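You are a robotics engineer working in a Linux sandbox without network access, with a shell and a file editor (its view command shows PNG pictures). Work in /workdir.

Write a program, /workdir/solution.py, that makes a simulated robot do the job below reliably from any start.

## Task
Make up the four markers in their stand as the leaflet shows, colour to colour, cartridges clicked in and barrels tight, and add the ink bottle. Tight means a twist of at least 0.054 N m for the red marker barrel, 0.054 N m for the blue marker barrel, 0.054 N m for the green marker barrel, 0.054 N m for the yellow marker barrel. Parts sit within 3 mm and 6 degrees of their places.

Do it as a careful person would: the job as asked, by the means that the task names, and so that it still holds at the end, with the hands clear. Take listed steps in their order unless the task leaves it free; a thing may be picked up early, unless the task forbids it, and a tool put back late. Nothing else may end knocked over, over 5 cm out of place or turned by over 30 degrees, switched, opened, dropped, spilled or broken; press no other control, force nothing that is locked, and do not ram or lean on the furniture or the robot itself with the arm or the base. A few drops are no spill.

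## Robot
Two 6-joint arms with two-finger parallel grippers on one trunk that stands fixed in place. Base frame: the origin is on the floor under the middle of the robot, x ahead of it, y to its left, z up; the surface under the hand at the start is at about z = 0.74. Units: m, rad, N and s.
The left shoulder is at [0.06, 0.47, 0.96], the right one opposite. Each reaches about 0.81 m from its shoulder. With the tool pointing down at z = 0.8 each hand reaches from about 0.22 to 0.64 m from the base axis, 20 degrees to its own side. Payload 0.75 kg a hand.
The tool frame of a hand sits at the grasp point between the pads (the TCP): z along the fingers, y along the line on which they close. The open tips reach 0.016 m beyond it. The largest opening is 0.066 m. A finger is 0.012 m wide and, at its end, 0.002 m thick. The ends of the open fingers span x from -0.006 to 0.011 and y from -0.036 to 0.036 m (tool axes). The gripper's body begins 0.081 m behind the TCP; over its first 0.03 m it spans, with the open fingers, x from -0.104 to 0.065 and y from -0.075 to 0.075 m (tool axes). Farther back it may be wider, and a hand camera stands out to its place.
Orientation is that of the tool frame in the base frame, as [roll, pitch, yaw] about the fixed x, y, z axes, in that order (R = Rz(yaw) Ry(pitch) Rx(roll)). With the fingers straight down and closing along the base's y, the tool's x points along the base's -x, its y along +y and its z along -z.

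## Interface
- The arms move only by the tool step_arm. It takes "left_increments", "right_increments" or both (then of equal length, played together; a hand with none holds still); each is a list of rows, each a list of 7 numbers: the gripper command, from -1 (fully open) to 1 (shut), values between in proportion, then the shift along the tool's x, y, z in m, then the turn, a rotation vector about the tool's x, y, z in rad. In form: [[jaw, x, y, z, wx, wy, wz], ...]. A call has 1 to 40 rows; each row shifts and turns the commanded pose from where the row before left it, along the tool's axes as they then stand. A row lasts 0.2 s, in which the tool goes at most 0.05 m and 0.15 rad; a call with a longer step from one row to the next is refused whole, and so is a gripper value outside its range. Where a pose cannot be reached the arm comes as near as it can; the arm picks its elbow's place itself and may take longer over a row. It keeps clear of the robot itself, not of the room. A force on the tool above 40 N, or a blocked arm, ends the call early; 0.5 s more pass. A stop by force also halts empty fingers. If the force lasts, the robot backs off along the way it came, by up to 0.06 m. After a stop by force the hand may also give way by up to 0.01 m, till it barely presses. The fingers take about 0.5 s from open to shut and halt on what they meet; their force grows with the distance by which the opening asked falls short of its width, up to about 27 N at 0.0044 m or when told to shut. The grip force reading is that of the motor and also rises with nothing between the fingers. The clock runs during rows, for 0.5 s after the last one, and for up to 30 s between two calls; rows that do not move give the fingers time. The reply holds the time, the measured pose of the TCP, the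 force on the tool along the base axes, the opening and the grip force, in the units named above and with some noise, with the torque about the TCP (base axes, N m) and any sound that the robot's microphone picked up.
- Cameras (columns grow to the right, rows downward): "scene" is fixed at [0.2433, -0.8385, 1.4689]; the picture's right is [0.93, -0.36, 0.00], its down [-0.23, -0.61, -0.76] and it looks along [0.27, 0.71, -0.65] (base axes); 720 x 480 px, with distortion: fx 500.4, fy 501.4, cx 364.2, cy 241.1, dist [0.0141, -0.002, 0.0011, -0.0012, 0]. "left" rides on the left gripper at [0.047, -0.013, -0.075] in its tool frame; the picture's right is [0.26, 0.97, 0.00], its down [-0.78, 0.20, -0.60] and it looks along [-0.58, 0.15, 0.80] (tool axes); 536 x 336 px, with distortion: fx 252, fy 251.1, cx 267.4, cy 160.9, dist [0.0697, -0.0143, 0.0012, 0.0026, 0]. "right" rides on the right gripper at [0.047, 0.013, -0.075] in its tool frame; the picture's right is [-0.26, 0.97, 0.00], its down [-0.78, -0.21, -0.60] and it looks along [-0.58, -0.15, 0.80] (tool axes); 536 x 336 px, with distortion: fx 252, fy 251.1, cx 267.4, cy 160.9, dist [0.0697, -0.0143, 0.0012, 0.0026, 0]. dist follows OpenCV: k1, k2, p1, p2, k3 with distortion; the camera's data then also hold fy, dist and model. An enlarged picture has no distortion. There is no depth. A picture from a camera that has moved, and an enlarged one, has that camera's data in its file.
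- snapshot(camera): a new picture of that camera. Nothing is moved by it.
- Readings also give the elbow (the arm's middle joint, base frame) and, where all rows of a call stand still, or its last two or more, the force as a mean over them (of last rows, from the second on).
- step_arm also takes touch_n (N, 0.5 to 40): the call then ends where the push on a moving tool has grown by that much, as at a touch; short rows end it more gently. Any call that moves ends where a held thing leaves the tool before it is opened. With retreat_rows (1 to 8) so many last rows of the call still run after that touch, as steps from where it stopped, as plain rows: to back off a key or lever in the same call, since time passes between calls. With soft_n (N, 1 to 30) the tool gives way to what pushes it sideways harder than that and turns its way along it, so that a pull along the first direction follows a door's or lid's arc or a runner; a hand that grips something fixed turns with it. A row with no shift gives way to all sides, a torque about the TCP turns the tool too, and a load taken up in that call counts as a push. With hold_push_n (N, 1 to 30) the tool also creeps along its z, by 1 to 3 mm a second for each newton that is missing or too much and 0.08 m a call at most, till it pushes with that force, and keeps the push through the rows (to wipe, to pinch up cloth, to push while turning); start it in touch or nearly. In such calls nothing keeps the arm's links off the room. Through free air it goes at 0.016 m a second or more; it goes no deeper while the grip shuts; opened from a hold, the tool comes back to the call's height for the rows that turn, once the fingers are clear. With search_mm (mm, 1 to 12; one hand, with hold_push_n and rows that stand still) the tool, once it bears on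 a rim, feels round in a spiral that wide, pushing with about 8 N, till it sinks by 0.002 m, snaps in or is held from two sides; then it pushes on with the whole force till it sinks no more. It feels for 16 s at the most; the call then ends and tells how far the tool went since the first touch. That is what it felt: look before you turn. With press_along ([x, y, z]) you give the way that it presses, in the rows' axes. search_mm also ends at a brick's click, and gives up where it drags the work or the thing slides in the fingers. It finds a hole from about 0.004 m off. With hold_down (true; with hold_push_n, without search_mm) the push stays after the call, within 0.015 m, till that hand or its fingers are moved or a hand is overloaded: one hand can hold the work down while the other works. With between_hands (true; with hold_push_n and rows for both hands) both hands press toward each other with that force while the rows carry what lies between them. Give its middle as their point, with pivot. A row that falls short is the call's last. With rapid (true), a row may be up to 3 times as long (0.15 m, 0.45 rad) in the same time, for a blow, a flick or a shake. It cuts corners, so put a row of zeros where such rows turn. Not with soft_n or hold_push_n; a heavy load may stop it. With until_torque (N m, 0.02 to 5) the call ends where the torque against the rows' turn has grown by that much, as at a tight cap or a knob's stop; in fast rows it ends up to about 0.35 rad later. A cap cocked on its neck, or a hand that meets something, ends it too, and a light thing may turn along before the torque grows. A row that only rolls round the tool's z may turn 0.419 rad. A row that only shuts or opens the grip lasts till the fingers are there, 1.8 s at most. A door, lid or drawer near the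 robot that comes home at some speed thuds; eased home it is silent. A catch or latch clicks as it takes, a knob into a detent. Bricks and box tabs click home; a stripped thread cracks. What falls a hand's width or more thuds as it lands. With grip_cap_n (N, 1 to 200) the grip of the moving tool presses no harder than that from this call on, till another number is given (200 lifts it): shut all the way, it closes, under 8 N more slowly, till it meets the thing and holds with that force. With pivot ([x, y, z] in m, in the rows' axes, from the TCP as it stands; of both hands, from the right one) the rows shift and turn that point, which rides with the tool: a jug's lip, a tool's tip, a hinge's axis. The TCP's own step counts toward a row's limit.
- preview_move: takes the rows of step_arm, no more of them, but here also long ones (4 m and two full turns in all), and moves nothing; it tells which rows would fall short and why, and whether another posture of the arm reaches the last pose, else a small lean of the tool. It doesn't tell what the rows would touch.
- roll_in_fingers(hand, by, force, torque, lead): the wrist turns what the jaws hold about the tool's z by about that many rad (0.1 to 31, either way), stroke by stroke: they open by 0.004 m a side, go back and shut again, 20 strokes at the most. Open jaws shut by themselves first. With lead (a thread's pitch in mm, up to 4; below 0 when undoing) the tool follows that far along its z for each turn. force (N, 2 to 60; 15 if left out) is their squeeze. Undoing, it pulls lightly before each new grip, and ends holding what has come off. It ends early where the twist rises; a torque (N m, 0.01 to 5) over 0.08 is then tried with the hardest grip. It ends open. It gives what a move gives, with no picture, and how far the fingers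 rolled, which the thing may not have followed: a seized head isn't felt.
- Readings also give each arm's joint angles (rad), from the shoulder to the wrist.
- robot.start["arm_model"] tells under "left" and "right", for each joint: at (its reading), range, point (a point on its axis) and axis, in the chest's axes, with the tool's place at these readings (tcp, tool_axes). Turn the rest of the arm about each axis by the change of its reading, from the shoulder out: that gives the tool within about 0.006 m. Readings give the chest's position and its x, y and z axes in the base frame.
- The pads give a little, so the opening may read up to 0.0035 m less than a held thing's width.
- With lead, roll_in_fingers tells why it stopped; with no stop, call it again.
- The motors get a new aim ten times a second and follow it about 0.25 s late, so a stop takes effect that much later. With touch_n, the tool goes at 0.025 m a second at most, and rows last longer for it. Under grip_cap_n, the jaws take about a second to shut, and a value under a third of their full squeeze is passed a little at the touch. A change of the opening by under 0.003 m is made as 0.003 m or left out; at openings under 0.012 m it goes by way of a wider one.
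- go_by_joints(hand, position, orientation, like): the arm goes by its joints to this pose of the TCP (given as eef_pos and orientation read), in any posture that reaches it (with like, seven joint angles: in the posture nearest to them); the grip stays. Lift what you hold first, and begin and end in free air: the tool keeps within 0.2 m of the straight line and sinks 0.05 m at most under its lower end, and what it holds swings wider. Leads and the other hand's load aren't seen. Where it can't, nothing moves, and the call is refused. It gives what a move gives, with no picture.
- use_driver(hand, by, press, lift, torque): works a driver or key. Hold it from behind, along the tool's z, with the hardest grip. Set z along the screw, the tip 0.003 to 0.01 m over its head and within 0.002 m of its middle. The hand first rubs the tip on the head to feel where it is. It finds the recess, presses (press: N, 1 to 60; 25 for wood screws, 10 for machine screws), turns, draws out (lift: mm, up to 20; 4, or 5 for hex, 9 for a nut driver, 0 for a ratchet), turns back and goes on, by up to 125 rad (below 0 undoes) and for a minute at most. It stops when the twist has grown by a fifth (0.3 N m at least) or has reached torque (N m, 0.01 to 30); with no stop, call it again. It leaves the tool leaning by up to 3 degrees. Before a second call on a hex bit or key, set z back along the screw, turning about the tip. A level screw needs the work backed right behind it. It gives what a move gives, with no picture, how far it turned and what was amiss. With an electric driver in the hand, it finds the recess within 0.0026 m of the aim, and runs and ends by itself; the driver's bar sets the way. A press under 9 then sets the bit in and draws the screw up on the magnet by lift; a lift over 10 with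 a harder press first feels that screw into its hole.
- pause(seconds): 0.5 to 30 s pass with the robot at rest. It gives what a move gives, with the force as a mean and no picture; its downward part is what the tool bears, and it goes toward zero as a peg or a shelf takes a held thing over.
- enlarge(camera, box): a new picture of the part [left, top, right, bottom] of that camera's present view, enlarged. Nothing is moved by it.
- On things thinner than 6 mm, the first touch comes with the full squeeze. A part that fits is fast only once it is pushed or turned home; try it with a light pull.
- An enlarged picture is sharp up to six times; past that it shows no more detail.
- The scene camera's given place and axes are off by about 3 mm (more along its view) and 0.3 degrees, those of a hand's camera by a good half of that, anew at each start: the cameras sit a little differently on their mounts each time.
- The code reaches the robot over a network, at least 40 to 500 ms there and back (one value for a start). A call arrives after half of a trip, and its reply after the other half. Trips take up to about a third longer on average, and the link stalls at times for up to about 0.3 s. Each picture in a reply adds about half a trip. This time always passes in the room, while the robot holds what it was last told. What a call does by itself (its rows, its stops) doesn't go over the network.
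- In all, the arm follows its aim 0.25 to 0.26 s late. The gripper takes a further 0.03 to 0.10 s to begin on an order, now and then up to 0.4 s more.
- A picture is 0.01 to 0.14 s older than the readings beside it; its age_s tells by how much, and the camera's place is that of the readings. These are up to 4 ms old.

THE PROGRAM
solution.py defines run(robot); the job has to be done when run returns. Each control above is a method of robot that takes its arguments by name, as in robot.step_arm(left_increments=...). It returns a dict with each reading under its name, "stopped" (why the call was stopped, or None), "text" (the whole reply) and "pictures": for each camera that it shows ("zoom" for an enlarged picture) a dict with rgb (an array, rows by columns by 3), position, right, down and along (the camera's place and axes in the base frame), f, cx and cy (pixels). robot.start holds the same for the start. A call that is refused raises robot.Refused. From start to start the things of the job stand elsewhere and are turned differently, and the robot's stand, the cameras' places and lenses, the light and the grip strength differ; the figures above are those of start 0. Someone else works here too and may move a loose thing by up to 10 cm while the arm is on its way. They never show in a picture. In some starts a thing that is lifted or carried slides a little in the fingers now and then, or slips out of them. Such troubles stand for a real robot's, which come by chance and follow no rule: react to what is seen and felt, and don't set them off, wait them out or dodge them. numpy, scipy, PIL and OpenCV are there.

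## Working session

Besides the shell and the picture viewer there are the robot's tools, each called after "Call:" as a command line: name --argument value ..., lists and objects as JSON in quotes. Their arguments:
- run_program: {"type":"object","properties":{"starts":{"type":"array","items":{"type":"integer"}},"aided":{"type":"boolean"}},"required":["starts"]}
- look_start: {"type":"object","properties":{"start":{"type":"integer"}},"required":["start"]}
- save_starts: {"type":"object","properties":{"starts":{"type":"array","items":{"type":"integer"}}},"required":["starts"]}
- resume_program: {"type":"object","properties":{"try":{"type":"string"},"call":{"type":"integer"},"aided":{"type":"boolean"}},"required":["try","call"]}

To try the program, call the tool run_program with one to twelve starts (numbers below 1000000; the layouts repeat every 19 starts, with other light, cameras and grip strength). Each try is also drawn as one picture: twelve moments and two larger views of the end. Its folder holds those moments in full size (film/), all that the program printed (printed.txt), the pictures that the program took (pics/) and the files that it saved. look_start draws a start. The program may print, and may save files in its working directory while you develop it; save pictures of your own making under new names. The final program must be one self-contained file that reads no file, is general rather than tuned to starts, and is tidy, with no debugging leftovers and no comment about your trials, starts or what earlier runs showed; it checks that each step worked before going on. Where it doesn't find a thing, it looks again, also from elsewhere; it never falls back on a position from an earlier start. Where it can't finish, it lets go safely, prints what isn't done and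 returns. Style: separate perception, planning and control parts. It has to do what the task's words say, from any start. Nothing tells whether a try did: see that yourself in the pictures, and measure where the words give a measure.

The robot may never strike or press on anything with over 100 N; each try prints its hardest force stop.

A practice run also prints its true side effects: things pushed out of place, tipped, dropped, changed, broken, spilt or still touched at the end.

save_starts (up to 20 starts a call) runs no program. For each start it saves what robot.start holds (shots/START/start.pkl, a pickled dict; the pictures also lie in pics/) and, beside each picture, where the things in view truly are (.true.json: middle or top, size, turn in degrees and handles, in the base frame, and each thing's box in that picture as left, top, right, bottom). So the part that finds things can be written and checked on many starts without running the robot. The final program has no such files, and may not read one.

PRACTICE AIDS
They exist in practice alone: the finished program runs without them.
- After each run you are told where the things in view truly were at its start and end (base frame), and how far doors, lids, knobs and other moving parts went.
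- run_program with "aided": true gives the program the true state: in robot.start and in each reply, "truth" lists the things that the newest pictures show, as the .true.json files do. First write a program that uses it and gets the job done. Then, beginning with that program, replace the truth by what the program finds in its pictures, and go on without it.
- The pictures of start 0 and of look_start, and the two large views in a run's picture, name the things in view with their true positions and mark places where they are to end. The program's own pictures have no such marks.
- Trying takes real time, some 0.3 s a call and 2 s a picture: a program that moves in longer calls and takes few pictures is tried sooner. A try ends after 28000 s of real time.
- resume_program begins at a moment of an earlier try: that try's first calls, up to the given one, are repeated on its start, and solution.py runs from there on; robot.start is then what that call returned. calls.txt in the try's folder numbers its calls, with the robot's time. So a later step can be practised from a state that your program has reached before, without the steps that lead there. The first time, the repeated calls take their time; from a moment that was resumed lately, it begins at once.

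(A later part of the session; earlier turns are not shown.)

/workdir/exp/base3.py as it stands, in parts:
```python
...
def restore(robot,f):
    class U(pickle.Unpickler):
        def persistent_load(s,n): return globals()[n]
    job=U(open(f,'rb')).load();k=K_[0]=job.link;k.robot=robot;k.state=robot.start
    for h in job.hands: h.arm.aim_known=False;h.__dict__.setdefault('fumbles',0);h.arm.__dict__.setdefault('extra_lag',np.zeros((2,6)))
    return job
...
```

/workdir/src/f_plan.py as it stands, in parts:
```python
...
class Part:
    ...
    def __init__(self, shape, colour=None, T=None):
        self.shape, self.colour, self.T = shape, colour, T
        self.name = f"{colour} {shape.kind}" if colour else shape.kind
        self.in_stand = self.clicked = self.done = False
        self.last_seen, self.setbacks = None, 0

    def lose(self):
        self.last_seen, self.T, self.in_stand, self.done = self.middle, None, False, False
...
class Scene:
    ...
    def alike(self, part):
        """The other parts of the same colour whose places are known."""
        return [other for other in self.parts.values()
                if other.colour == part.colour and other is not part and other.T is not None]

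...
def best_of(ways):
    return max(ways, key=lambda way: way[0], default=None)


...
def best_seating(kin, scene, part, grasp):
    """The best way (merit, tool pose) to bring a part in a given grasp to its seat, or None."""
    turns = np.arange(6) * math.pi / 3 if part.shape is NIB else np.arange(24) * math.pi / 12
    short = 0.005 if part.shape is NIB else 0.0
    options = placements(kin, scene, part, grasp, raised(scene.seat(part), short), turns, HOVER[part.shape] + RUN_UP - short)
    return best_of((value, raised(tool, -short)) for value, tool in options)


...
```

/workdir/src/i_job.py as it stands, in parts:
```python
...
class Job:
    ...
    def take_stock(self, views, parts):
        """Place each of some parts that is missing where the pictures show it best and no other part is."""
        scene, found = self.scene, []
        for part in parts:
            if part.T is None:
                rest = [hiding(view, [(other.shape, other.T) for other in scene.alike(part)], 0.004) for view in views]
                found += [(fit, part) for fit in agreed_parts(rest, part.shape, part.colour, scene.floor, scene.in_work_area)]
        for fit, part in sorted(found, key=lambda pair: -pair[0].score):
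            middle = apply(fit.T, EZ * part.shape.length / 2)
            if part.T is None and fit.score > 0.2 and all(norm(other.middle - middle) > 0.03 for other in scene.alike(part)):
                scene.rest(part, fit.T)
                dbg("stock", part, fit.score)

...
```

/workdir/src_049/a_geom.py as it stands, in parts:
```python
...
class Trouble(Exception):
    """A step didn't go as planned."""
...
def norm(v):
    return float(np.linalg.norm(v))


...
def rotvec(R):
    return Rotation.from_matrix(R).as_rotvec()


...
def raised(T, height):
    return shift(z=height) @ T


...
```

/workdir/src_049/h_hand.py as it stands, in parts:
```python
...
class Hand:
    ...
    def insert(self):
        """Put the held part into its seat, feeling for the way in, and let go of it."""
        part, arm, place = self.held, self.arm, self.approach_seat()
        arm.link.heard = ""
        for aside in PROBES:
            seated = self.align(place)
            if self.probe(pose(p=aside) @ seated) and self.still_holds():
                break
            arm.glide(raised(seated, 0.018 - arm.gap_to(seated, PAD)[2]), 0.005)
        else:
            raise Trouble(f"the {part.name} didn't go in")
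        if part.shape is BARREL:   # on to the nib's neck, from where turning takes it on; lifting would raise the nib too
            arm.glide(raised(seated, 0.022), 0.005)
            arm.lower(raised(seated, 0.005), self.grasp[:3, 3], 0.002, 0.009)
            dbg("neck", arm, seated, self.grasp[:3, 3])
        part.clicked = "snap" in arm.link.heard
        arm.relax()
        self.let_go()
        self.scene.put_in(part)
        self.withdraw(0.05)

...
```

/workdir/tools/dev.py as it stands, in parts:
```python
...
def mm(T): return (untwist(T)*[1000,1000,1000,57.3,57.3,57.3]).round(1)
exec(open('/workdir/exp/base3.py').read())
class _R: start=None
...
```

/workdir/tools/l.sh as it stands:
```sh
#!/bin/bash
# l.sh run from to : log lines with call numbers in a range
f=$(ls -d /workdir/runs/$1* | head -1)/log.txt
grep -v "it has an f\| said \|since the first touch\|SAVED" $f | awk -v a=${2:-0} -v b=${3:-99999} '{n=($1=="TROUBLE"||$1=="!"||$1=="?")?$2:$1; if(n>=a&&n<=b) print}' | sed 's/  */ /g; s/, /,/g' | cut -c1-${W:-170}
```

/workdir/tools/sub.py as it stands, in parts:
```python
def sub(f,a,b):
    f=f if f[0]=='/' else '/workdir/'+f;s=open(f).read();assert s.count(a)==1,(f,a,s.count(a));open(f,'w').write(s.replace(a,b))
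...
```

```bash
cd /workdir && python3 - <<'E'
exec(open('/workdir/tools/sub.py').read())
sub('src/i_job.py','''            if part.T is None and fit.score > 0.2 and all(norm(other.middle - middle) > 0.03 for other in scene.alike(part)):
''','''            crowded = any(norm(other.middle - middle) < 0.03 for other in scene.alike(part))
            if part.T is None and fit.score > (0.45 if crowded else 0.2):
''')
sub('src/i_job.py','''        """Place each of some parts that is missing where the pictures show it best and no other part is."""''','''        """Place each of some parts that is missing where the pictures show it best, apart from others of its colour."""''')
sub('src/f_plan.py','''        self.last_seen, self.setbacks = None, 0
''','''        self.last_seen, self.setbacks = None, 0
        self.misses = []   # orientations of the tool in which it didn't go into its seat
''')
sub('src/f_plan.py','''    return best_of((value, raised(tool, -short)) for value, tool in options)
''','''    return best_of((value - 0.6 * sum(norm(rotvec(R.T @ tool[:3, :3])) < 0.6 for R in part.misses), raised(tool, -short))
                   for value, tool in options)
''')
sub('src/h_hand.py','''        else:
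            raise Trouble(f"the {part.name} didn't go in")
''','''        else:
            part.misses.append(seated[:3, :3])
            raise Trouble(f"the {part.name} didn't go in")
''')
sub('exp/base3.py',"    for h in job.hands: h.arm.aim_known","    for p in job.scene.parts.values(): p.__dict__.setdefault('misses',[])\n    for h in job.hands: h.arm.aim_known")
E
python3 tools/final.py && python3 tools/lint.py; tools/b.sh exp/base3.py exp/g1.py; cp -r src src_050
```

```text
2854 lines; long: [2645]
undefined set()
unused []
twice set()
```

Call:
run_program --starts '[38,39,40,41,42,43,44,45,46,47,48,50]'

```text
start 38: the program ran to its end; ended at 1997 s after 1181 calls; force stops 0; side effects: none; picture: runs/050_start38/film.png
truly, at the start (base frame, m): marker stand middle [0.543, -0.091, 0.76], turned -55.0 degrees; red nib unit middle [0.335, 0.198, 0.748], turned 1.0 degrees; blue nib unit middle [0.473, 0.161, 0.756], turned -107.0 degrees; green nib unit middle [0.474, 0.299, 0.756], turned 130.0 degrees; yellow nib unit middle [0.331, 0.254, 0.748], turned -17.0 degrees; ink bottle middle [0.383, -0.433, 0.779], turned -154.0 degrees; red ink cartridge middle [0.561, 0.174, 0.779], turned -90.0 degrees; red marker barrel middle [0.528, -0.506, 0.789], turned -89.0 degrees; blue ink cartridge middle [0.561, 0.29, 0.779], turned -90.0 degrees; blue marker barrel middle [0.526, -0.416, 0.789], turned -89.0 degrees; green ink cartridge middle [0.561, 0.116, 0.779], turned -90.0 degrees; green marker barrel middle [0.441, -0.418, 0.789], turned -89.0 degrees; yellow ink cartridge middle [0.561, 0.232, 0.779], turned -90.0 degrees; yellow marker barrel middle [0.443, -0.508, 0.789], turned -89.0 degrees; parts board middle [0.506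, 0.205, 0.753], turned -90.0 degrees
truly, at the end (base frame, m): marker stand middle [0.526, -0.094, 0.76], turned -54.0 degrees; red nib unit middle [0.464, -0.01, 0.775], turned 6.0 degrees; blue nib unit middle [0.495, -0.052, 0.775], turned -174.0 degrees; green nib unit middle [0.526, -0.094, 0.775], turned -53.0 degrees; yellow nib unit middle [0.556, -0.136, 0.775], turned -54.0 degrees; ink bottle middle [0.589, -0.18, 0.8], turned 22.0 degrees; red ink cartridge middle [0.464, -0.01, 0.823], turned -155.0 degrees; red marker barrel middle [0.464, -0.01, 0.833], turned 48.0 degrees; blue ink cartridge middle [0.495, -0.052, 0.823], turned -101.0 degrees; blue marker barrel middle [0.495, -0.052, 0.833], turned 23.0 degrees; green ink cartridge middle [0.526, -0.094, 0.823], turned -81.0 degrees; green marker barrel middle [0.526, -0.094, 0.833], turned 10.0 degrees; yellow ink cartridge middle [0.556, -0.136, 0.823], turned -78.0 degrees; yellow marker barrel middle [0.556, -0.136, 0.833], turned -15.0 degrees; parts board middle [0.537, -0.485, 0.752], turned -89.0 degrees
setback: the yellow nib unit can't be handed over as it is held
   at call 252
setback: the yellow nib unit can't be handed over as it is held
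   at call 259
setback: the yellow nib unit can't be handed over as it is held
   at call 262
all parts are fitted
cpu 105

start 39: the program ran to its end; ended at 2210 s after 1245 calls; force stops 0; side effects: none; picture: runs/050_start39/film.png
truly, at the start (base frame, m): marker stand middle [0.489, 0.055, 0.76], turned 7.0 degrees; red nib unit middle [0.412, 0.44, 0.756], turned 45.0 degrees; blue nib unit middle [0.325, 0.358, 0.749], turned 106.0 degrees; green nib unit middle [0.452, 0.365, 0.756], turned -179.0 degrees; yellow nib unit middle [0.374, 0.369, 0.756], turned -7.0 degrees; ink bottle middle [0.522, -0.402, 0.779], turned 159.0 degrees; red ink cartridge middle [0.561, 0.324, 0.779], turned -90.0 degrees; red marker barrel middle [0.493, -0.343, 0.789], turned -87.0 degrees; blue ink cartridge middle [0.561, 0.44, 0.779], turned -90.0 degrees; blue marker barrel middle [0.488, -0.253, 0.789], turned -87.0 degrees; green ink cartridge middle [0.561, 0.266, 0.779], turned -90.0 degrees; green marker barrel middle [0.403, -0.258, 0.789], turned -87.0 degrees; yellow ink cartridge middle [0.561, 0.382, 0.779], turned -90.0 degrees; yellow marker barrel middle [0.408, -0.347, 0.789], turned -87.0 degrees; parts board middle [0.506, 0.355, 0.753], turned -90.0 degrees; parts board middle [0.507, -0.322, 0.752], turned -87.0 degrees
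truly, at the end (base frame, m): marker stand middle [0.462, 0.054, 0.76], turned -1.0 degrees; blue nib unit middle [0.411, 0.055, 0.775], turned 119.0 degrees; green nib unit middle [0.462, 0.054, 0.775], turned 179.0 degrees; yellow nib unit middle [0.514, 0.053, 0.775], turned -1.0 degrees; ink bottle middle [0.568, 0.051, 0.8], turned 7.0 degrees; red ink cartridge middle [0.359, 0.056, 0.823], turned -52.0 degrees; red marker barrel middle [0.359, 0.056, 0.833], turned -81.0 degrees; blue ink cartridge middle [0.411, 0.055, 0.823], turned -30.0 degrees; blue marker barrel middle [0.411, 0.055, 0.833], turned -131.0 degrees; green ink cartridge middle [0.462, 0.054, 0.823], turned -1.0 degrees; green marker barrel middle [0.462, 0.054, 0.833], turned 18.0 degrees; yellow ink cartridge middle [0.514, 0.053, 0.823], turned -34.0 degrees; yellow marker barrel middle [0.514, 0.053, 0.833], turned 63.0 degrees; parts board middle [0.506, 0.355, 0.753], turned -90.0 degrees; parts board middle [0.507, -0.322, 0.752], turned -87.0 degrees
all parts are fitted
cpu 126

start 40: the program ran to its end; ended at 2251 s after 1169 calls; force stops 0; side effects: none; picture: runs/050_start40/film.png
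truly, at the start (base frame, m): marker stand middle [0.412, 0.002, 0.76], turned -51.0 degrees; red nib unit middle [0.398, 0.31, 0.756], turned 87.0 degrees; blue nib unit middle [0.345, 0.276, 0.756], turned -128.0 degrees; green nib unit middle [0.281, 0.271, 0.756], turned -118.0 degrees; yellow nib unit middle [0.39, 0.265, 0.756], turned 153.0 degrees; ink bottle middle [0.479, -0.289, 0.779], turned 120.0 degrees; red ink cartridge middle [0.459, 0.263, 0.779], turned -91.0 degrees; red marker barrel middle [0.417, -0.368, 0.789], turned -91.0 degrees; blue ink cartridge middle [0.462, 0.379, 0.779], turned -91.0 degrees; blue marker barrel middle [0.418, -0.278, 0.789], turned -91.0 degrees; green ink cartridge middle [0.457, 0.205, 0.779], turned -91.0 degrees; green marker barrel middle [0.334, -0.276, 0.789], turned -91.0 degrees; yellow ink cartridge middle [0.46, 0.321, 0.779], turned -91.0 degrees; yellow marker barrel middle [0.332, -0.366, 0.789], turned -91.0 degrees; parts board middle [0.405, 0.296, 0.753], turned -91.0 degrees; marker set leaflet middle [0.695, 0.033, 0.873], turned -92.0 degrees
truly, at the end (base frame, m): marker stand middle [0.412, -0.024, 0.76], turned -34.0 degrees; red nib unit middle [0.326, 0.034, 0.775], turned -32.0 degrees; blue nib unit middle [0.369, 0.005, 0.775], turned -33.0 degrees; green nib unit middle [0.412, -0.024, 0.775], turned -35.0 degrees; yellow nib unit middle [0.455, -0.053, 0.775], turned -33.0 degrees; ink bottle middle [0.5, -0.084, 0.8], turned -168.0 degrees; red ink cartridge middle [0.326, 0.034, 0.823], turned -105.0 degrees; red marker barrel middle [0.326, 0.034, 0.833], turned 122.0 degrees; blue ink cartridge middle [0.369, 0.005, 0.823], turned -96.0 degrees; blue marker barrel middle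 [0.369, 0.005, 0.833], turned 175.0 degrees; green ink cartridge middle [0.412, -0.024, 0.823], turned -67.0 degrees; green marker barrel middle [0.412, -0.024, 0.833], turned 20.0 degrees; yellow ink cartridge middle [0.455, -0.053, 0.823], turned -47.0 degrees; yellow marker barrel middle [0.455, -0.053, 0.833], turned 100.0 degrees; parts board middle [0.437, 0.488, 0.753], turned -51.0 degrees; parts board middle [0.431, -0.348, 0.752], turned -91.0 degrees
setback: no free way for the left arm
   at call 200
setback: no free way for the left arm
   at call 204
setback: no free way for the left arm
   at call 204
setback: no free way for the left arm
   at call 208
setback: no free way for the left arm
   at call 208
setback: no free way for the left arm
   at call 212
setback: no free way for the left arm
   at call 212
setback: the yellow nib unit isn't where it was
   at call 303
all parts are fitted
cpu 103

start 41: the program ran to its end; ended at 1993 s after 1105 calls; force stops 1, the hardest at 40 N; side effects: none; picture: runs/050_start41/film.png
truly, at the start (base frame, m): marker stand middle [0.475, -0.081, 0.76], turned 23.0 degrees; red nib unit middle [0.444, 0.258, 0.756], turned -108.0 degrees; blue nib unit middle [0.322, 0.278, 0.756], turned -125.0 degrees; green nib unit middle [0.308, 0.227, 0.756], turned 117.0 degrees; yellow nib unit middle [0.366, 0.273, 0.756], turned 64.0 degrees; ink bottle middle [0.424, -0.452, 0.779], turned 129.0 degrees; red ink cartridge middle [0.511, 0.274, 0.779], turned -90.0 degrees; red marker barrel middle [0.457, -0.377, 0.789], turned -84.0 degrees; blue ink cartridge middle [0.511, 0.39, 0.779], turned -90.0 degrees; blue marker barrel middle [0.447, -0.288, 0.789], turned -84.0 degrees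; green ink cartridge middle [0.511, 0.216, 0.779], turned -90.0 degrees; green marker barrel middle [0.363, -0.297, 0.789], turned -84.0 degrees; yellow ink cartridge middle [0.511, 0.332, 0.779], turned -90.0 degrees; yellow marker barrel middle [0.372, -0.386, 0.789], turned -84.0 degrees; parts board middle [0.456, 0.305, 0.753], turned -90.0 degrees
truly, at the end (base frame, m): marker stand middle [0.48, -0.061, 0.76], turned 36.0 degrees; red nib unit middle [0.395, -0.122, 0.775], turned 98.0 degrees; blue nib unit middle [0.437, -0.092, 0.775], turned 97.0 degrees; green nib unit middle [0.48, -0.061, 0.775], turned 37.0 degrees; yellow nib unit middle [0.522, -0.031, 0.775], turned 36.0 degrees; ink bottle middle [0.566, 0.0, 0.8], turned -120.0 degrees; red ink cartridge middle [0.395, -0.122, 0.823], turned -54.0 degrees; red marker barrel middle [0.395, -0.122, 0.833], turned -46.0 degrees; blue ink cartridge middle [0.437, -0.092, 0.823], turned -52.0 degrees; blue marker barrel middle [0.437, -0.092, 0.833], turned -56.0 degrees; green ink cartridge middle [0.48, -0.061, 0.823], turned -61.0 degrees; green marker barrel middle [0.48, -0.061, 0.833], turned -121.0 degrees; yellow ink cartridge middle [0.522, -0.031, 0.823], turned -51.0 degrees; yellow marker barrel middle [0.522, -0.031, 0.833], turned 29.0 degrees; parts board middle [0.47, -0.355, 0.752], turned -84.0 degrees; parts board middle [0.456, 0.306, 0.753], turned -90.0 degrees
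setback: the green marker barrel slipped from the fingers
   at call 839
all parts are fitted
cpu 92

start 42: the program ran to its end; ended at 2562 s after 1243 calls; force stops 0; side effects: none; picture: runs/050_start42/film.png
truly, at the start (base frame, m): marker stand middle [0.481, -0.139, 0.76], turned 172.0 degrees; red nib unit middle [0.334, 0.166, 0.756], turned 162.0 degrees; blue nib unit middle [0.376, 0.27, 0.756], turned -18.0 degrees; green nib unit middle [0.414, 0.246, 0.756], turned -81.0 degrees; yellow nib unit middle [0.27, 0.215, 0.748], turned 172.0 degrees; ink bottle middle [0.455, -0.525, 0.779], turned 77.0 degrees; red ink cartridge middle [0.514, 0.179, 0.779], turned -85.0 degrees; red marker barrel middle [0.457, -0.462, 0.789], turned -82.0 degrees; blue ink cartridge middle [0.504, 0.295, 0.779], turned -85.0 degrees; blue marker barrel middle [0.445, -0.373, 0.789], turned -82.0 degrees; green ink cartridge middle [0.519, 0.122, 0.779], turned -85.0 degrees; green marker barrel middle [0.361, -0.384, 0.789], turned -82.0 degrees; yellow ink cartridge middle [0.509, 0.237, 0.779], turned -85.0 degrees; yellow marker barrel middle [0.373, -0.473, 0.789], turned -82.0 degrees; parts board middle [0.457, 0.205, 0.753], turned -85.0 degrees; parts board middle [0.469, -0.44, 0.752], turned -82.0 degrees
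truly, at the end (base frame, m): marker stand middle [0.466, -0.144, 0.76], turned 168.0 degrees; red nib unit middle [0.568, -0.166, 0.775], turned 168.0 degrees; blue nib unit middle [0.517, -0.155, 0.775], turned 168.0 degrees; green nib unit middle [0.466, -0.144, 0.775], turned 169.0 degrees; yellow nib unit middle [0.415, -0.133, 0.775], turned 108.0 degrees; ink bottle middle [0.362, -0.122, 0.8], turned -56.0 degrees; red ink cartridge middle [0.568, -0.166, 0.823], turned -36.0 degrees; red marker barrel middle [0.568, -0.166, 0.833], turned 87.0 degrees; blue ink cartridge middle [0.517, -0.155, 0.823], turned -13.0 degrees; blue marker barrel middle [0.517, -0.155, 0.833], turned -137.0 degrees; green ink cartridge middle [0.466, -0.144, 0.823], turned -40.0 degrees; green marker barrel middle [0.466, -0.144, 0.833], turned 87.0 degrees; yellow ink cartridge middle [0.415, -0.133, 0.823], turned -105.0 degrees; yellow marker barrel middle [0.415, -0.133, 0.833], turned 86.0 degrees; parts board middle [0.468, -0.439, 0.752], turned -83.0 degrees
setback: the right hand didn't get hold of the green nib unit
   at call 419
all parts are fitted
cpu 102

start 43: the program ran to its end; ended at 2435 s after 1364 calls; force stops 2, the hardest at 40 N; side effects: none; picture: runs/050_start43/film.png
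truly, at the start (base frame, m): marker stand middle [0.538, -0.025, 0.76], turned -157.0 degrees; red nib unit middle [0.438, 0.308, 0.756], turned 2.0 degrees; blue nib unit middle [0.398, 0.2, 0.756], turned 106.0 degrees; green nib unit middle [0.466, 0.236, 0.756], turned -119.0 degrees; yellow nib unit middle [0.392, 0.257, 0.756], turned -9.0 degrees; ink bottle middle [0.564, -0.355, 0.779], turned -75.0 degrees; red ink cartridge middle [0.566, 0.219, 0.779], turned -86.0 degrees; red marker barrel middle [0.496, -0.394, 0.789], turned -99.0 degrees; blue ink cartridge middle [0.558, 0.335, 0.779], turned -86.0 degrees; blue marker barrel middle [0.51, -0.305, 0.789], turned -99.0 degrees; green ink cartridge middle [0.57, 0.162, 0.779], turned -86.0 degrees; green marker barrel middle [0.426, -0.292, 0.789], turned -99.0 degrees; yellow ink cartridge middle [0.562, 0.277, 0.779], turned -86.0 degrees; yellow marker barrel middle [0.412, -0.381, 0.789], turned -99.0 degrees; parts board middle [0.514, -0.377, 0.752], turned -99.0 degrees; parts board middle [0.509, 0.246, 0.753], turned -86.0 degrees
truly, at the end (base frame, m): marker stand middle [0.519, -0.039, 0.76], turned -148.0 degrees; red nib unit middle [0.607, 0.017, 0.775], turned -88.0 degrees; blue nib unit middle [0.563, -0.011, 0.775], turned -28.0 degrees; green nib unit middle [0.519, -0.039, 0.775], turned -147.0 degrees; yellow nib unit middle [0.476, -0.067, 0.775], turned -147.0 degrees; ink bottle middle [0.431, -0.096, 0.8], turned -175.0 degrees; red marker barrel middle [0.607, 0.017, 0.833], turned -138.0 degrees; blue marker barrel middle [0.563, -0.011, 0.833], turned 114.0 degrees; green marker barrel middle [0.519, -0.039, 0.833], turned 114.0 degrees; yellow marker barrel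 middle [0.476, -0.067, 0.833], turned 111.0 degrees; parts board middle [0.521, -0.387, 0.752], turned -97.0 degrees
all parts are fitted
cpu 134

start 44: the program ran to its end; ended at 2014 s after 1242 calls; force stops 1, the hardest at 40 N; side effects: none; picture: runs/050_start44/film.png
truly, at the start (base frame, m): marker stand middle [0.514, -0.006, 0.76], turned 45.0 degrees; red nib unit middle [0.432, 0.233, 0.756], turned 73.0 degrees; blue nib unit middle [0.441, 0.377, 0.756], turned 157.0 degrees; green nib unit middle [0.477, 0.299, 0.756], turned -105.0 degrees; yellow nib unit middle [0.406, 0.328, 0.756], turned -165.0 degrees; ink bottle middle [0.421, -0.4, 0.779], turned 170.0 degrees; red ink cartridge middle [0.561, 0.274, 0.779], turned -90.0 degrees; red marker barrel middle [0.478, -0.33, 0.789], turned -100.0 degrees; blue ink cartridge middle [0.561, 0.39, 0.779], turned -90.0 degrees; blue marker barrel middle [0.494, -0.241, 0.789], turned -100.0 degrees; green ink cartridge middle [0.561, 0.216, 0.779], turned -90.0 degrees; green marker barrel middle [0.41, -0.226, 0.789], turned -100.0 degrees; yellow ink cartridge middle [0.561, 0.332, 0.779], turned -90.0 degrees; yellow marker barrel middle [0.394, -0.315, 0.789], turned -100.0 degrees; parts board middle [0.506, 0.305, 0.753], turned -90.0 degrees
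truly, at the end (base frame, m): marker stand middle [0.526, -0.006, 0.76], turned 35.0 degrees; red nib unit middle [0.441, -0.066, 0.775], turned 35.0 degrees; blue nib unit middle [0.483, -0.036, 0.775], turned -145.0 degrees; green nib unit middle [0.525, -0.006, 0.775], turned 35.0 degrees; yellow nib unit middle [0.568, 0.024, 0.775], turned -145.0 degrees; ink bottle middle [0.612, 0.055, 0.8], turned -52.0 degrees; red marker barrel middle [0.441, -0.066, 0.833], turned -149.0 degrees; blue marker barrel middle [0.483, -0.036, 0.833], turned -121.0 degrees; green marker barrel middle [0.525, -0.006, 0.833], turned -22.0 degrees; yellow marker barrel middle [0.568, 0.024, 0.833], turned 68.0 degrees; parts board middle [0.495, -0.313, 0.752], turned -100.0 degrees; parts board middle [0.507, 0.305, 0.753], turned -90.0 degrees
setback: the blue nib unit didn't go in
   at call 460
all parts are fitted
cpu 106

start 45: the program ran to its end; ended at 2291 s after 1240 calls; force stops 0; side effects: none; picture: runs/050_start45/film.png
truly, at the start (base frame, m): marker stand middle [0.471, -0.165, 0.76], turned 93.0 degrees; red nib unit middle [0.358, 0.22, 0.756], turned -113.0 degrees; blue nib unit middle [0.432, 0.058, 0.756], turned 22.0 degrees; green nib unit middle [0.354, 0.087, 0.756], turned 150.0 degrees; yellow nib unit middle [0.364, 0.166, 0.756], turned 176.0 degrees; ink bottle middle [0.542, -0.466, 0.779], turned -109.0 degrees; red ink cartridge middle [0.565, 0.122, 0.779], turned -86.0 degrees; red marker barrel middle [0.479, -0.53, 0.789], turned -98.0 degrees; blue ink cartridge middle [0.556, 0.237, 0.779], turned -86.0 degrees; blue marker barrel middle [0.492, -0.441, 0.789], turned -98.0 degrees; green ink cartridge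 middle [0.569, 0.064, 0.779], turned -86.0 degrees; green marker barrel middle [0.408, -0.428, 0.789], turned -98.0 degrees; yellow ink cartridge middle [0.56, 0.179, 0.779], turned -86.0 degrees; yellow marker barrel middle [0.395, -0.517, 0.789], turned -98.0 degrees; parts board middle [0.507, 0.149, 0.753], turned -86.0 degrees
truly, at the end (base frame, m): marker stand middle [0.508, -0.162, 0.76], turned 67.0 degrees; red nib unit middle [0.469, -0.258, 0.775], turned 127.0 degrees; blue nib unit middle [0.489, -0.21, 0.775], turned -112.0 degrees; green nib unit middle [0.509, -0.162, 0.775], turned 68.0 degrees; yellow nib unit middle [0.528, -0.114, 0.775], turned -173.0 degrees; ink bottle middle [0.549, -0.065, 0.8], turned 34.0 degrees; red ink cartridge middle [0.469, -0.258, 0.823], turned -11.0 degrees; red marker barrel middle [0.469, -0.258, 0.833], turned -85.0 degrees; blue ink cartridge middle [0.489, -0.21, 0.823], turned -16.0 degrees; blue marker barrel middle [0.489, -0.21, 0.833], turned -32.0 degrees; green ink cartridge middle [0.509, -0.162, 0.823], turned -29.0 degrees; green marker barrel middle [0.509, -0.162, 0.833], turned -31.0 degrees; yellow ink cartridge middle [0.528, -0.114, 0.823], turned -15.0 degrees; yellow marker barrel middle [0.528, -0.114, 0.833], turned 43.0 degrees; parts board middle [0.492, -0.511, 0.752], turned -99.0 degrees
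all parts are fitted
cpu 144

start 46: the program ran to its end; ended at 1911 s after 1159 calls; force stops 0; side effects: none; picture: runs/050_start46/film.png
truly, at the start (base frame, m): marker stand middle [0.477, -0.058, 0.76], turned -62.0 degrees; red nib unit middle [0.439, 0.285, 0.756], turned -103.0 degrees; blue nib unit middle [0.444, 0.228, 0.756], turned -13.0 degrees; green nib unit middle [0.33, 0.274, 0.756], turned 41.0 degrees; yellow nib unit middle [0.344, 0.231, 0.756], turned -57.0 degrees; ink bottle middle [0.334, -0.496, 0.779], turned -167.0 degrees; red ink cartridge middle [0.511, 0.224, 0.779], turned -90.0 degrees; red marker barrel middle [0.467, -0.452, 0.789], turned -93.0 degrees; blue ink cartridge middle [0.511, 0.34, 0.779], turned -90.0 degrees; blue marker barrel middle [0.472, -0.362, 0.789], turned -93.0 degrees; green ink cartridge middle [0.511, 0.166, 0.779], turned -90.0 degrees; green marker barrel middle [0.387, -0.357, 0.789], turned -93.0 degrees; yellow ink cartridge middle [0.511, 0.282, 0.779], turned -90.0 degrees; yellow marker barrel middle [0.382, -0.447, 0.789], turned -93.0 degrees; parts board middle [0.456, 0.255, 0.753], turned -90.0 degrees; marker set leaflet middle [0.77, -0.053, 0.873], turned -97.0 degrees
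truly, at the end (base frame, m): marker stand middle [0.477, -0.055, 0.76], turned -56.0 degrees; blue nib unit middle [0.448, -0.012, 0.775], turned -56.0 degrees; green nib unit middle [0.477, -0.055, 0.775], turned -55.0 degrees; yellow nib unit middle [0.506, -0.098, 0.775], turned -56.0 degrees; ink bottle middle [0.536, -0.143, 0.8], turned 3.0 degrees; red ink cartridge middle [0.419, 0.031, 0.823], turned -145.0 degrees; red marker barrel middle [0.419, 0.031, 0.833], turned 1.0 degrees; blue ink cartridge middle [0.448, -0.012, 0.823], turned -112.0 degrees; blue marker barrel middle [0.448, -0.012, 0.833], turned -29.0 degrees; green ink cartridge middle [0.477, -0.055, 0.823], turned -70.0 degrees; green marker barrel middle [0.477, -0.055, 0.833], turned -118.0 degrees; yellow ink cartridge middle [0.506, -0.098, 0.823], turned -73.0 degrees; yellow marker barrel middle [0.506, -0.098, 0.833], turned -45.0 degrees; parts board middle [0.486, -0.431, 0.752], turned -93.0 degrees; parts board middle [0.453, 0.256, 0.753], turned -90.0 degrees
setback: the ink bottle isn't in the fingers
   at call 1088
all parts are fitted
cpu 100

start 47: the program ran to its end; ended at 1848 s after 1060 calls; force stops 0; side effects: none; picture: runs/050_start47/film.png
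truly, at the start (base frame, m): marker stand middle [0.456, -0.075, 0.76], turned -28.0 degrees; red nib unit middle [0.315, 0.264, 0.756], turned 87.0 degrees; blue nib unit middle [0.439, 0.213, 0.756], turned -24.0 degrees; green nib unit middle [0.436, 0.277, 0.756], turned 37.0 degrees; yellow nib unit middle [0.319, 0.223, 0.756], turned -175.0 degrees; ink bottle middle [0.565, -0.411, 0.779], turned -175.0 degrees; red ink cartridge middle [0.511, 0.229, 0.779], turned -88.0 degrees; red marker barrel middle [0.44, -0.437, 0.789], turned -83.0 degrees; blue ink cartridge middle [0.507, 0.345, 0.779], turned -88.0 degrees; blue marker barrel middle [0.428, -0.348, 0.789], turned -83.0 degrees; green ink cartridge middle [0.514, 0.171, 0.779], turned -88.0 degrees; green marker barrel middle [0.344, -0.358, 0.789], turned -83.0 degrees; yellow ink cartridge middle [0.509, 0.287, 0.779], turned -88.0 degrees; yellow marker barrel middle [0.356, -0.448, 0.789], turned -83.0 degrees; parts board middle [0.455, 0.257, 0.753], turned -88.0 degrees
truly, at the end (base frame, m): marker stand middle [0.444, -0.08, 0.76], turned -33.0 degrees; red nib unit middle [0.357, -0.023, 0.775], turned -33.0 degrees; blue nib unit middle [0.401, -0.051, 0.775], turned -33.0 degrees; green nib unit middle [0.444, -0.08, 0.775], turned -33.0 degrees; yellow nib unit middle [0.488, -0.108, 0.775], turned 148.0 degrees; ink bottle middle [0.533, -0.138, 0.8], turned -103.0 degrees; red ink cartridge middle [0.357, -0.023, 0.823], turned -115.0 degrees; red marker barrel middle [0.357, -0.023, 0.833], turned -85.0 degrees; blue ink cartridge middle [0.401, -0.051, 0.823], turned -61.0 degrees; blue marker barrel middle [0.401, -0.051, 0.833], turned -97.0 degrees; green ink cartridge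 middle [0.444, -0.08, 0.823], turned -56.0 degrees; green marker barrel middle [0.444, -0.08, 0.833], turned -100.0 degrees; yellow ink cartridge middle [0.488, -0.108, 0.823], turned -58.0 degrees; yellow marker barrel middle [0.488, -0.108, 0.833], turned -33.0 degrees; parts board middle [0.452, -0.415, 0.752], turned -83.0 degrees; parts board middle [0.454, 0.257, 0.753], turned -88.0 degrees
setback: there is no way to take the red nib unit
   at call 253
all parts are fitted
cpu 96

start 48: the program ran to its end; ended at 2446 s after 1336 calls; force stops 0; side effects: none; picture: runs/050_start48/film.png
truly, at the start (base frame, m): marker stand middle [0.405, -0.016, 0.76], turned 66.0 degrees; red nib unit middle [0.401, 0.368, 0.756], turned -37.0 degrees; blue nib unit middle [0.393, 0.307, 0.756], turned -4.0 degrees; green nib unit middle [0.356, 0.247, 0.756], turned 108.0 degrees; yellow nib unit middle [0.354, 0.305, 0.756], turned 102.0 degrees; ink bottle middle [0.313, -0.446, 0.779], turned -9.0 degrees; red ink cartridge middle [0.511, 0.255, 0.779], turned -90.0 degrees; red marker barrel middle [0.442, -0.407, 0.789], turned -83.0 degrees; blue ink cartridge middle [0.512, 0.371, 0.779], turned -90.0 degrees; blue marker barrel middle [0.43, -0.318, 0.789], turned -83.0 degrees; green ink cartridge middle [0.51, 0.197, 0.779], turned -90.0 degrees; green marker barrel middle [0.346, -0.329, 0.789], turned -83.0 degrees; yellow ink cartridge middle [0.511, 0.313, 0.779], turned -90.0 degrees; yellow marker barrel middle [0.357, -0.418, 0.789], turned -83.0 degrees; parts board middle [0.456, 0.286, 0.753], turned -90.0 degrees; parts board middle [0.454, -0.386, 0.752], turned -83.0 degrees
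truly, at the end (base frame, m): marker stand middle [0.341, -0.005, 0.76], turned 89.0 degrees; red nib unit middle [0.339, -0.109, 0.775], turned 89.0 degrees; blue nib unit middle [0.34, -0.057, 0.775], turned 89.0 degrees; green nib unit middle [0.341, -0.005, 0.775], turned 149.0 degrees; yellow nib unit middle [0.342, 0.047, 0.775], turned 89.0 degrees; ink bottle middle [0.343, 0.1, 0.8], turned 155.0 degrees; red marker barrel middle [0.339, -0.109, 0.833], turned -62.0 degrees; blue marker barrel middle [0.34, -0.057, 0.833], turned 7.0 degrees; green marker barrel middle [0.341, -0.005, 0.833], turned -9.0 degrees; yellow marker barrel middle [0.342, 0.047, 0.833], turned 61.0 degrees; parts board middle [0.453, -0.385, 0.752], turned -83.0 degrees; parts board middle [0.455, 0.286, 0.753], turned -91.0 degrees
all parts are fitted
the stand isn't back in its place
cpu 148

start 50: the program ran to its end; ended at 2336 s after 1340 calls; force stops 0; side effects: none; picture: runs/050_start50/film.png
truly, at the start (base frame, m): marker stand middle [0.587, -0.179, 0.76], turned 99.0 degrees; red nib unit middle [0.338, 0.095, 0.756], turned -58.0 degrees; blue nib unit middle [0.385, 0.093, 0.756], turned 179.0 degrees; green nib unit middle [0.417, 0.173, 0.756], turned 154.0 degrees; yellow nib unit middle [0.262, 0.179, 0.748], turned -18.0 degrees; ink bottle middle [0.524, -0.494, 0.779], turned 29.0 degrees; red ink cartridge middle [0.509, 0.123, 0.779], turned -92.0 degrees; red marker barrel middle [0.458, -0.525, 0.789], turned -82.0 degrees; blue ink cartridge middle [0.512, 0.239, 0.779], turned -92.0 degrees; blue marker barrel middle [0.447, -0.436, 0.789], turned -82.0 degrees; green ink cartridge middle [0.507, 0.065, 0.779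], turned -92.0 degrees; green marker barrel middle [0.362, -0.447, 0.789], turned -82.0 degrees; yellow ink cartridge middle [0.511, 0.181, 0.779], turned -92.0 degrees; yellow marker barrel middle [0.374, -0.536, 0.789], turned -82.0 degrees; parts board middle [0.455, 0.155, 0.753], turned -92.0 degrees
truly, at the end (base frame, m): marker stand middle [0.566, -0.175, 0.76], turned 97.0 degrees; red nib unit middle [0.578, -0.278, 0.775], turned 97.0 degrees; blue nib unit middle [0.572, -0.226, 0.775], turned 157.0 degrees; green nib unit middle [0.566, -0.175, 0.775], turned 157.0 degrees; yellow nib unit middle [0.56, -0.123, 0.775], turned 97.0 degrees; ink bottle middle [0.554, -0.069, 0.8], turned 110.0 degrees; red ink cartridge middle [0.578, -0.278, 0.823], turned -144.0 degrees; red marker barrel middle [0.578, -0.278, 0.833], turned 15.0 degrees; blue ink cartridge middle [0.572, -0.226, 0.823], turned 5.0 degrees; blue marker barrel middle [0.572, -0.226, 0.833], turned 15.0 degrees; green ink cartridge middle [0.566, -0.175, 0.823], turned 6.0 degrees; green marker barrel middle [0.566, -0.175, 0.833], turned 14.0 degrees; yellow ink cartridge middle [0.56, -0.123, 0.823], turned 5.0 degrees; yellow marker barrel middle [0.56, -0.123, 0.833], turned 90.0 degrees; parts board middle [0.472, -0.503, 0.752], turned -83.0 degrees
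setback: the red ink cartridge doesn't show in its seat
   at call 703
all parts are fitted
cpu 113
```

```bash
cd /workdir && tools/l.sh 050_start40 60 400 | cut -c1-150
```

```text
 64 stock yellow ink cartridge 0.84 [0.455 0.322 0.779] up None
 64 stock blue ink cartridge 0.83 [0.457 0.38 0.779] up None
 64 stock red ink cartridge 0.81 [0.454 0.264 0.779] up None
 64 stock green nib unit 0.57 [0.276 0.271 0.756] lying None
 64 stock yellow nib unit 0.49 [0.384 0.265 0.756] lying None
 64 stock red nib unit 0.48 [0.392 0.311 0.756] lying None
 64 stock blue nib unit 0.44 [0.34 0.276 0.756] lying None
 72 stock green ink cartridge 0.85 [0.453 0.207 0.779] up None
 72 front 0.1960000000000001 0.6494507056879342
72 stroke L red [ 0.012 -0.074 0. ] lean 10 to [ 0.4329 -0.0594 -0.7251]
 76 down l [-2.6,0.2,-1.5] lag [0,17,4,4,-8,-6] w 0.0
 85 drag l [-1.1,-1.9,-2.3] lag [1,21,-13,1,-18,-5] w 0.0
 85 force [ 3.3225 -5.0815 -4. ] 
 92 locate v32 ([40.8,0.1,1.0,0.8,0.4,-5.7],0.98,425) ('',array([ 0.4635,-0.0864,-0.825 ]))
92 stroke R red [-0.036 0.011 0. ] lean 10 to [ 0.4331 -0.0701 -0.7537]
 97 down r [-0.2,0.1,-0.6] lag [-1,23,0,0,0,-3] w 0.0
 102 drag r [-0.2,-2.1,3.8] lag [47,-1,3,33,4,0] w 0.0
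 102 force [-2.9579 1.2538 -4. ] 
 109 locate v33 ([1.8,-0.8,1.6,1.7,0.8,0.9],0.98,375) ('',array([ 0.4338,-0.0719,-0.7378]))
 113 inspect v34 ([0.0,0.0,0.2,1.5,-0.7,0.0],0.95,143) 
113 pick blue nib unit L merit 2.2 tilt 20 open 35 303.1
 121 take l [-0.6,-0.3,0.2] lag [-1,15,10,-2,-7,1] w 0.0348
 122 shut l [-0.5,-0.2,-0.3] lag [-2,15,9,-1,-4,0] w 0.0174
 123 lifted l [0.4,-0.5,-0.7] lag [0,-21,-4,-1,6,4] w 0.0174
 124 held v35 ([0.5,0.5,-0.1,1.3,-0.0,-0.4],0.89,124) 
 126 held v36 ([-0.0,-0.2,-0.0,0.2,0.1,15.8],0.85,106) 
 128 held v37 ([0.1,0.1,0.0,-0.1,0.0,0.2],0.8,101) 
 132 meet v38 ([-0.5,-4.6,-1.9,-2.6,0.7,-0.0],0.66,59) 
 134 meet v39 ([-0.3,0.2,-0.2,0.2,0.2,-0.0],0.61,55) 
 142 received r [0.2,0.5,-1.5] lag [-1,15,-3,4,4,-5] w 0.0171
 145 held v40 ([1.6,-0.6,-2.4,-0.9,0.1,17.0],0.84,103) 
 148 stand v41 ([-0.3,-0.1,-0.1,0.2,0.0,-0.0],1.0,182) 
 150 held v42 ([-1.6,1.4,-0.1,1.2,-1.4,-18.3],0.79,98) 
 152 stand v43 ([0.8,-0.2,0.2,-0.1,0.0,-0.0],1.0,105) 
 163 probe r [0.3,-0.7,2.5] lag [0,20,5,2,-8,-5] w 0.0153
 168 stand v44 ([-0.2,-0.0,0.3,0.2,-0.0,0.0],1.0,351) 
 169 seat v45 ([-0.2,0.3,0.4,0.3,-0.4,-2.5],0.92,85) 
169 done blue nib unit 393.5 cpu 47
 173 inspect v46 ([0.3,0.7,0.2,1.3,0.3,0.5],0.97,144) 
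173 pick green nib unit L merit 2.2 tilt 20 open 35 409.3
 181 take l [-0.1,-0.1,0.7] lag [2,19,8,0,-7,-2] w 0.0354
 182 shut l [-0.4,0.2,0.2] lag [2,18,8,-1,-7,-2] w 0.0174
 183 lifted l [0.4,-0.8,1.6] lag [2,-15,-5,-2,2,4] w 0.0174
 184 held v47 ([0.1,0.6,0.2,1.5,0.1,-0.1],0.88,122) 
 186 held v48 ([-0.1,0.0,0.0,-0.0,0.2,-0.1],0.87,119) 
 190 meet v49 ([1.5,-1.3,-1.0,-1.3,0.0,-0.2],0.97,69) 
 192 meet v50 ([-0.2,-0.0,-0.4,-0.1,-0.2,0.2],0.89,68) 
 197 received r [1.0,0.0,-1.1] lag [3,18,-9,-3,-2,8] w 0.0153
 200 held v51 ([2.2,-1.0,-2.0,-1.1,-0.4,0.5],0.79,90) 
TROUBLE 200 trouble Trouble('no free way for the left arm') ['advance','deliver','working','park','go']
TROUBLE 204 trouble Trouble('no free way for the left arm') ['recover','park','go']
TROUBLE 204 trouble Trouble('no free way for the left arm') ['advance','deliver','working','park','go']
TROUBLE 208 trouble Trouble('no free way for the left arm') ['recover','park','go']
TROUBLE 208 trouble Trouble('no free way for the left arm') ['advance','deliver','working','park','go']
TROUBLE 212 trouble Trouble('no free way for the left arm') ['recover','park','go']
TROUBLE 212 trouble Trouble('no free way for the left arm') ['advance','deliver','working','park','go']
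 220 locate v52 ([-0.7,-0.0,0.2,2.4,-0.6,-0.1],0.97,229) ('',array([ 0.4332,-0.0718,-0.7395]))
 222 stand v53 ([1.1,-0.1,0.4,0.1,-0.1,0.1],0.99,164) 
 224 held v54 ([0.2,0.4,0.3,0.7,-0.0,-0.2],0.83,96) 
 226 stand v55 ([-0.0,0.2,0.4,-0.0,-0.0,0.0],0.99,119) 
 239 probe r [0.6,-0.3,10.1] lag [4,44,-2,2,-14,-7] w 0.0153
 241 held v56 ([0.0,-0.0,0.0,-0.1,-0.0,-0.3],0.79,91) 
 243 stand v57 ([-0.4,0.0,0.1,0.1,-0.1,-0.0],1.0,115) 
 253 probe r [1.0,-0.6,9.8] lag [6,41,5,2,-25,-4] w 0.0153
 255 held v58 ([0.1,-0.2,0.1,-0.3,-0.2,0.1],0.8,92) 
 257 stand v59 ([-0.1,0.0,0.1,0.1,-0.1,-0.0],1.0,115) 
 266 probe r [1.5,1.1,11.0] lag [3,42,4,-4,-6,2] w 0.0153
 268 held v60 ([-0.0,0.2,-0.1,0.2,-0.1,0.0],0.8,95) 
 270 stand v61 ([-0.2,-0.2,0.1,0.1,-0.1,0.0],1.0,115) 
 280 probe r [1.1,1.1,11.1] lag [2,42,2,2,-8,-4] w 0.0153
 282 held v62 ([0.0,-0.0,0.0,-0.1,-0.0,-0.1],0.78,90) 
 284 stand v63 ([0.1,-0.0,-0.1,0.1,-0.1,0.0],1.0,117) 
 293 probe r [0.8,-0.6,2.2] lag [4,20,11,6,-9,-3] w 0.0153
 298 stand v64 ([0.7,-0.1,0.2,0.1,-0.1,-0.0],0.99,325) 
 299 seat v65 ([-0.1,-0.2,0.3,-0.0,-0.5,-1.1],0.92,82) 
299 done green nib unit 599.6 cpu 54
 303 inspect v66 ([2.2,-0.4,-2.3,0.9,-1.3,-1.0],0.06,10) 
TROUBLE 303 trouble Trouble("the yellow nib unit isn't where it was") ['advance','fetch','inspect']
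 309 locate v67 ([-0.8,0.5,-0.4,1.8,-0.0,-0.0],0.96,371) ('',array([ 0.4336,-0.0717,-0.7386]))
 315 board [0.431 0.4881 0.6884] [ 0.3992 0.2964 -0.0207]
 319 stock yellow nib unit 0.48 [0.434 0.436 0.756] lying None
 323 inspect v70 ([-8.0,-1.8,-12.8,6.3,-8.6,-1.5],0.94,149) 
 326 inspect v71 ([0.1,1.9,0.5,-3.8,1.1,0.7],0.94,149) 
326 pick red nib unit L merit 1.89 tilt 30 open 35 671.6
 335 take l [-0.1,0.1,0.6] lag [5,21,-6,-2,3,5] w 0.0351
 336 shut l [0.6,-0.5,0.5] lag [3,20,-3,-15,3,15] w 0.0174
 337 lifted l [0.7,-0.9,1.4] lag [0,-14,-6,-4,2,-1] w 0.0174
 338 held v72 ([-1.0,0.1,0.3,0.4,0.8,-0.1],0.89,122) 
 341 held v73 ([0.0,-0.4,-0.0,-0.2,-0.1,-15.5],0.86,117) 
 343 held v74 ([0.0,-0.1,0.0,-0.4,-0.2,-0.7],0.94,128) 
 347 meet v75 ([1.4,0.4,1.2,0.4,-0.0,0.5],0.86,58) 
 349 meet v76 ([-0.1,0.1,0.2,0.0,0.1,0.2],0.88,63) 
 355 received r [-0.3,-0.8,-0.6] lag [3,20,10,8,-7,0] w 0.0153
 358 held v77 ([1.2,0.2,-0.5,1.7,0.1,-2.1],0.77,90) 
 361 stand v78 ([1.0,-0.5,1.1,-0.0,-0.2,0.0],1.0,112) 
 363 held v79 ([-0.4,0.2,-0.9,0.1,-0.5,-0.1],0.78,93) 
 365 stand v80 ([-0.7,0.2,0.3,0.1,-0.1,-0.1],0.99,89) 
 379 probe r [0.8,1.4,11.1] lag [3,37,13,-8,5,7] w 0.0153
 381 held v81 ([0.1,-0.1,-0.0,-0.2,-0.2,0.6],0.77,95) 
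 383 stand v82 ([-0.1,-0.4,0.3,0.1,-0.1,-0.0],1.0,89) 
 391 probe r [0.9,-1.2,3.4] lag [1,22,6,2,-4,-3] w 0.0153
 396 stand v83 ([-0.1,0.5,0.4,0.4,-0.2,0.1],0.97,262) 
 397 seat v84 ([0.1,0.3,0.6,0.2,-0.1,-2.1],0.88,81) 
397 done red nib unit 783.6 cpu 66
```

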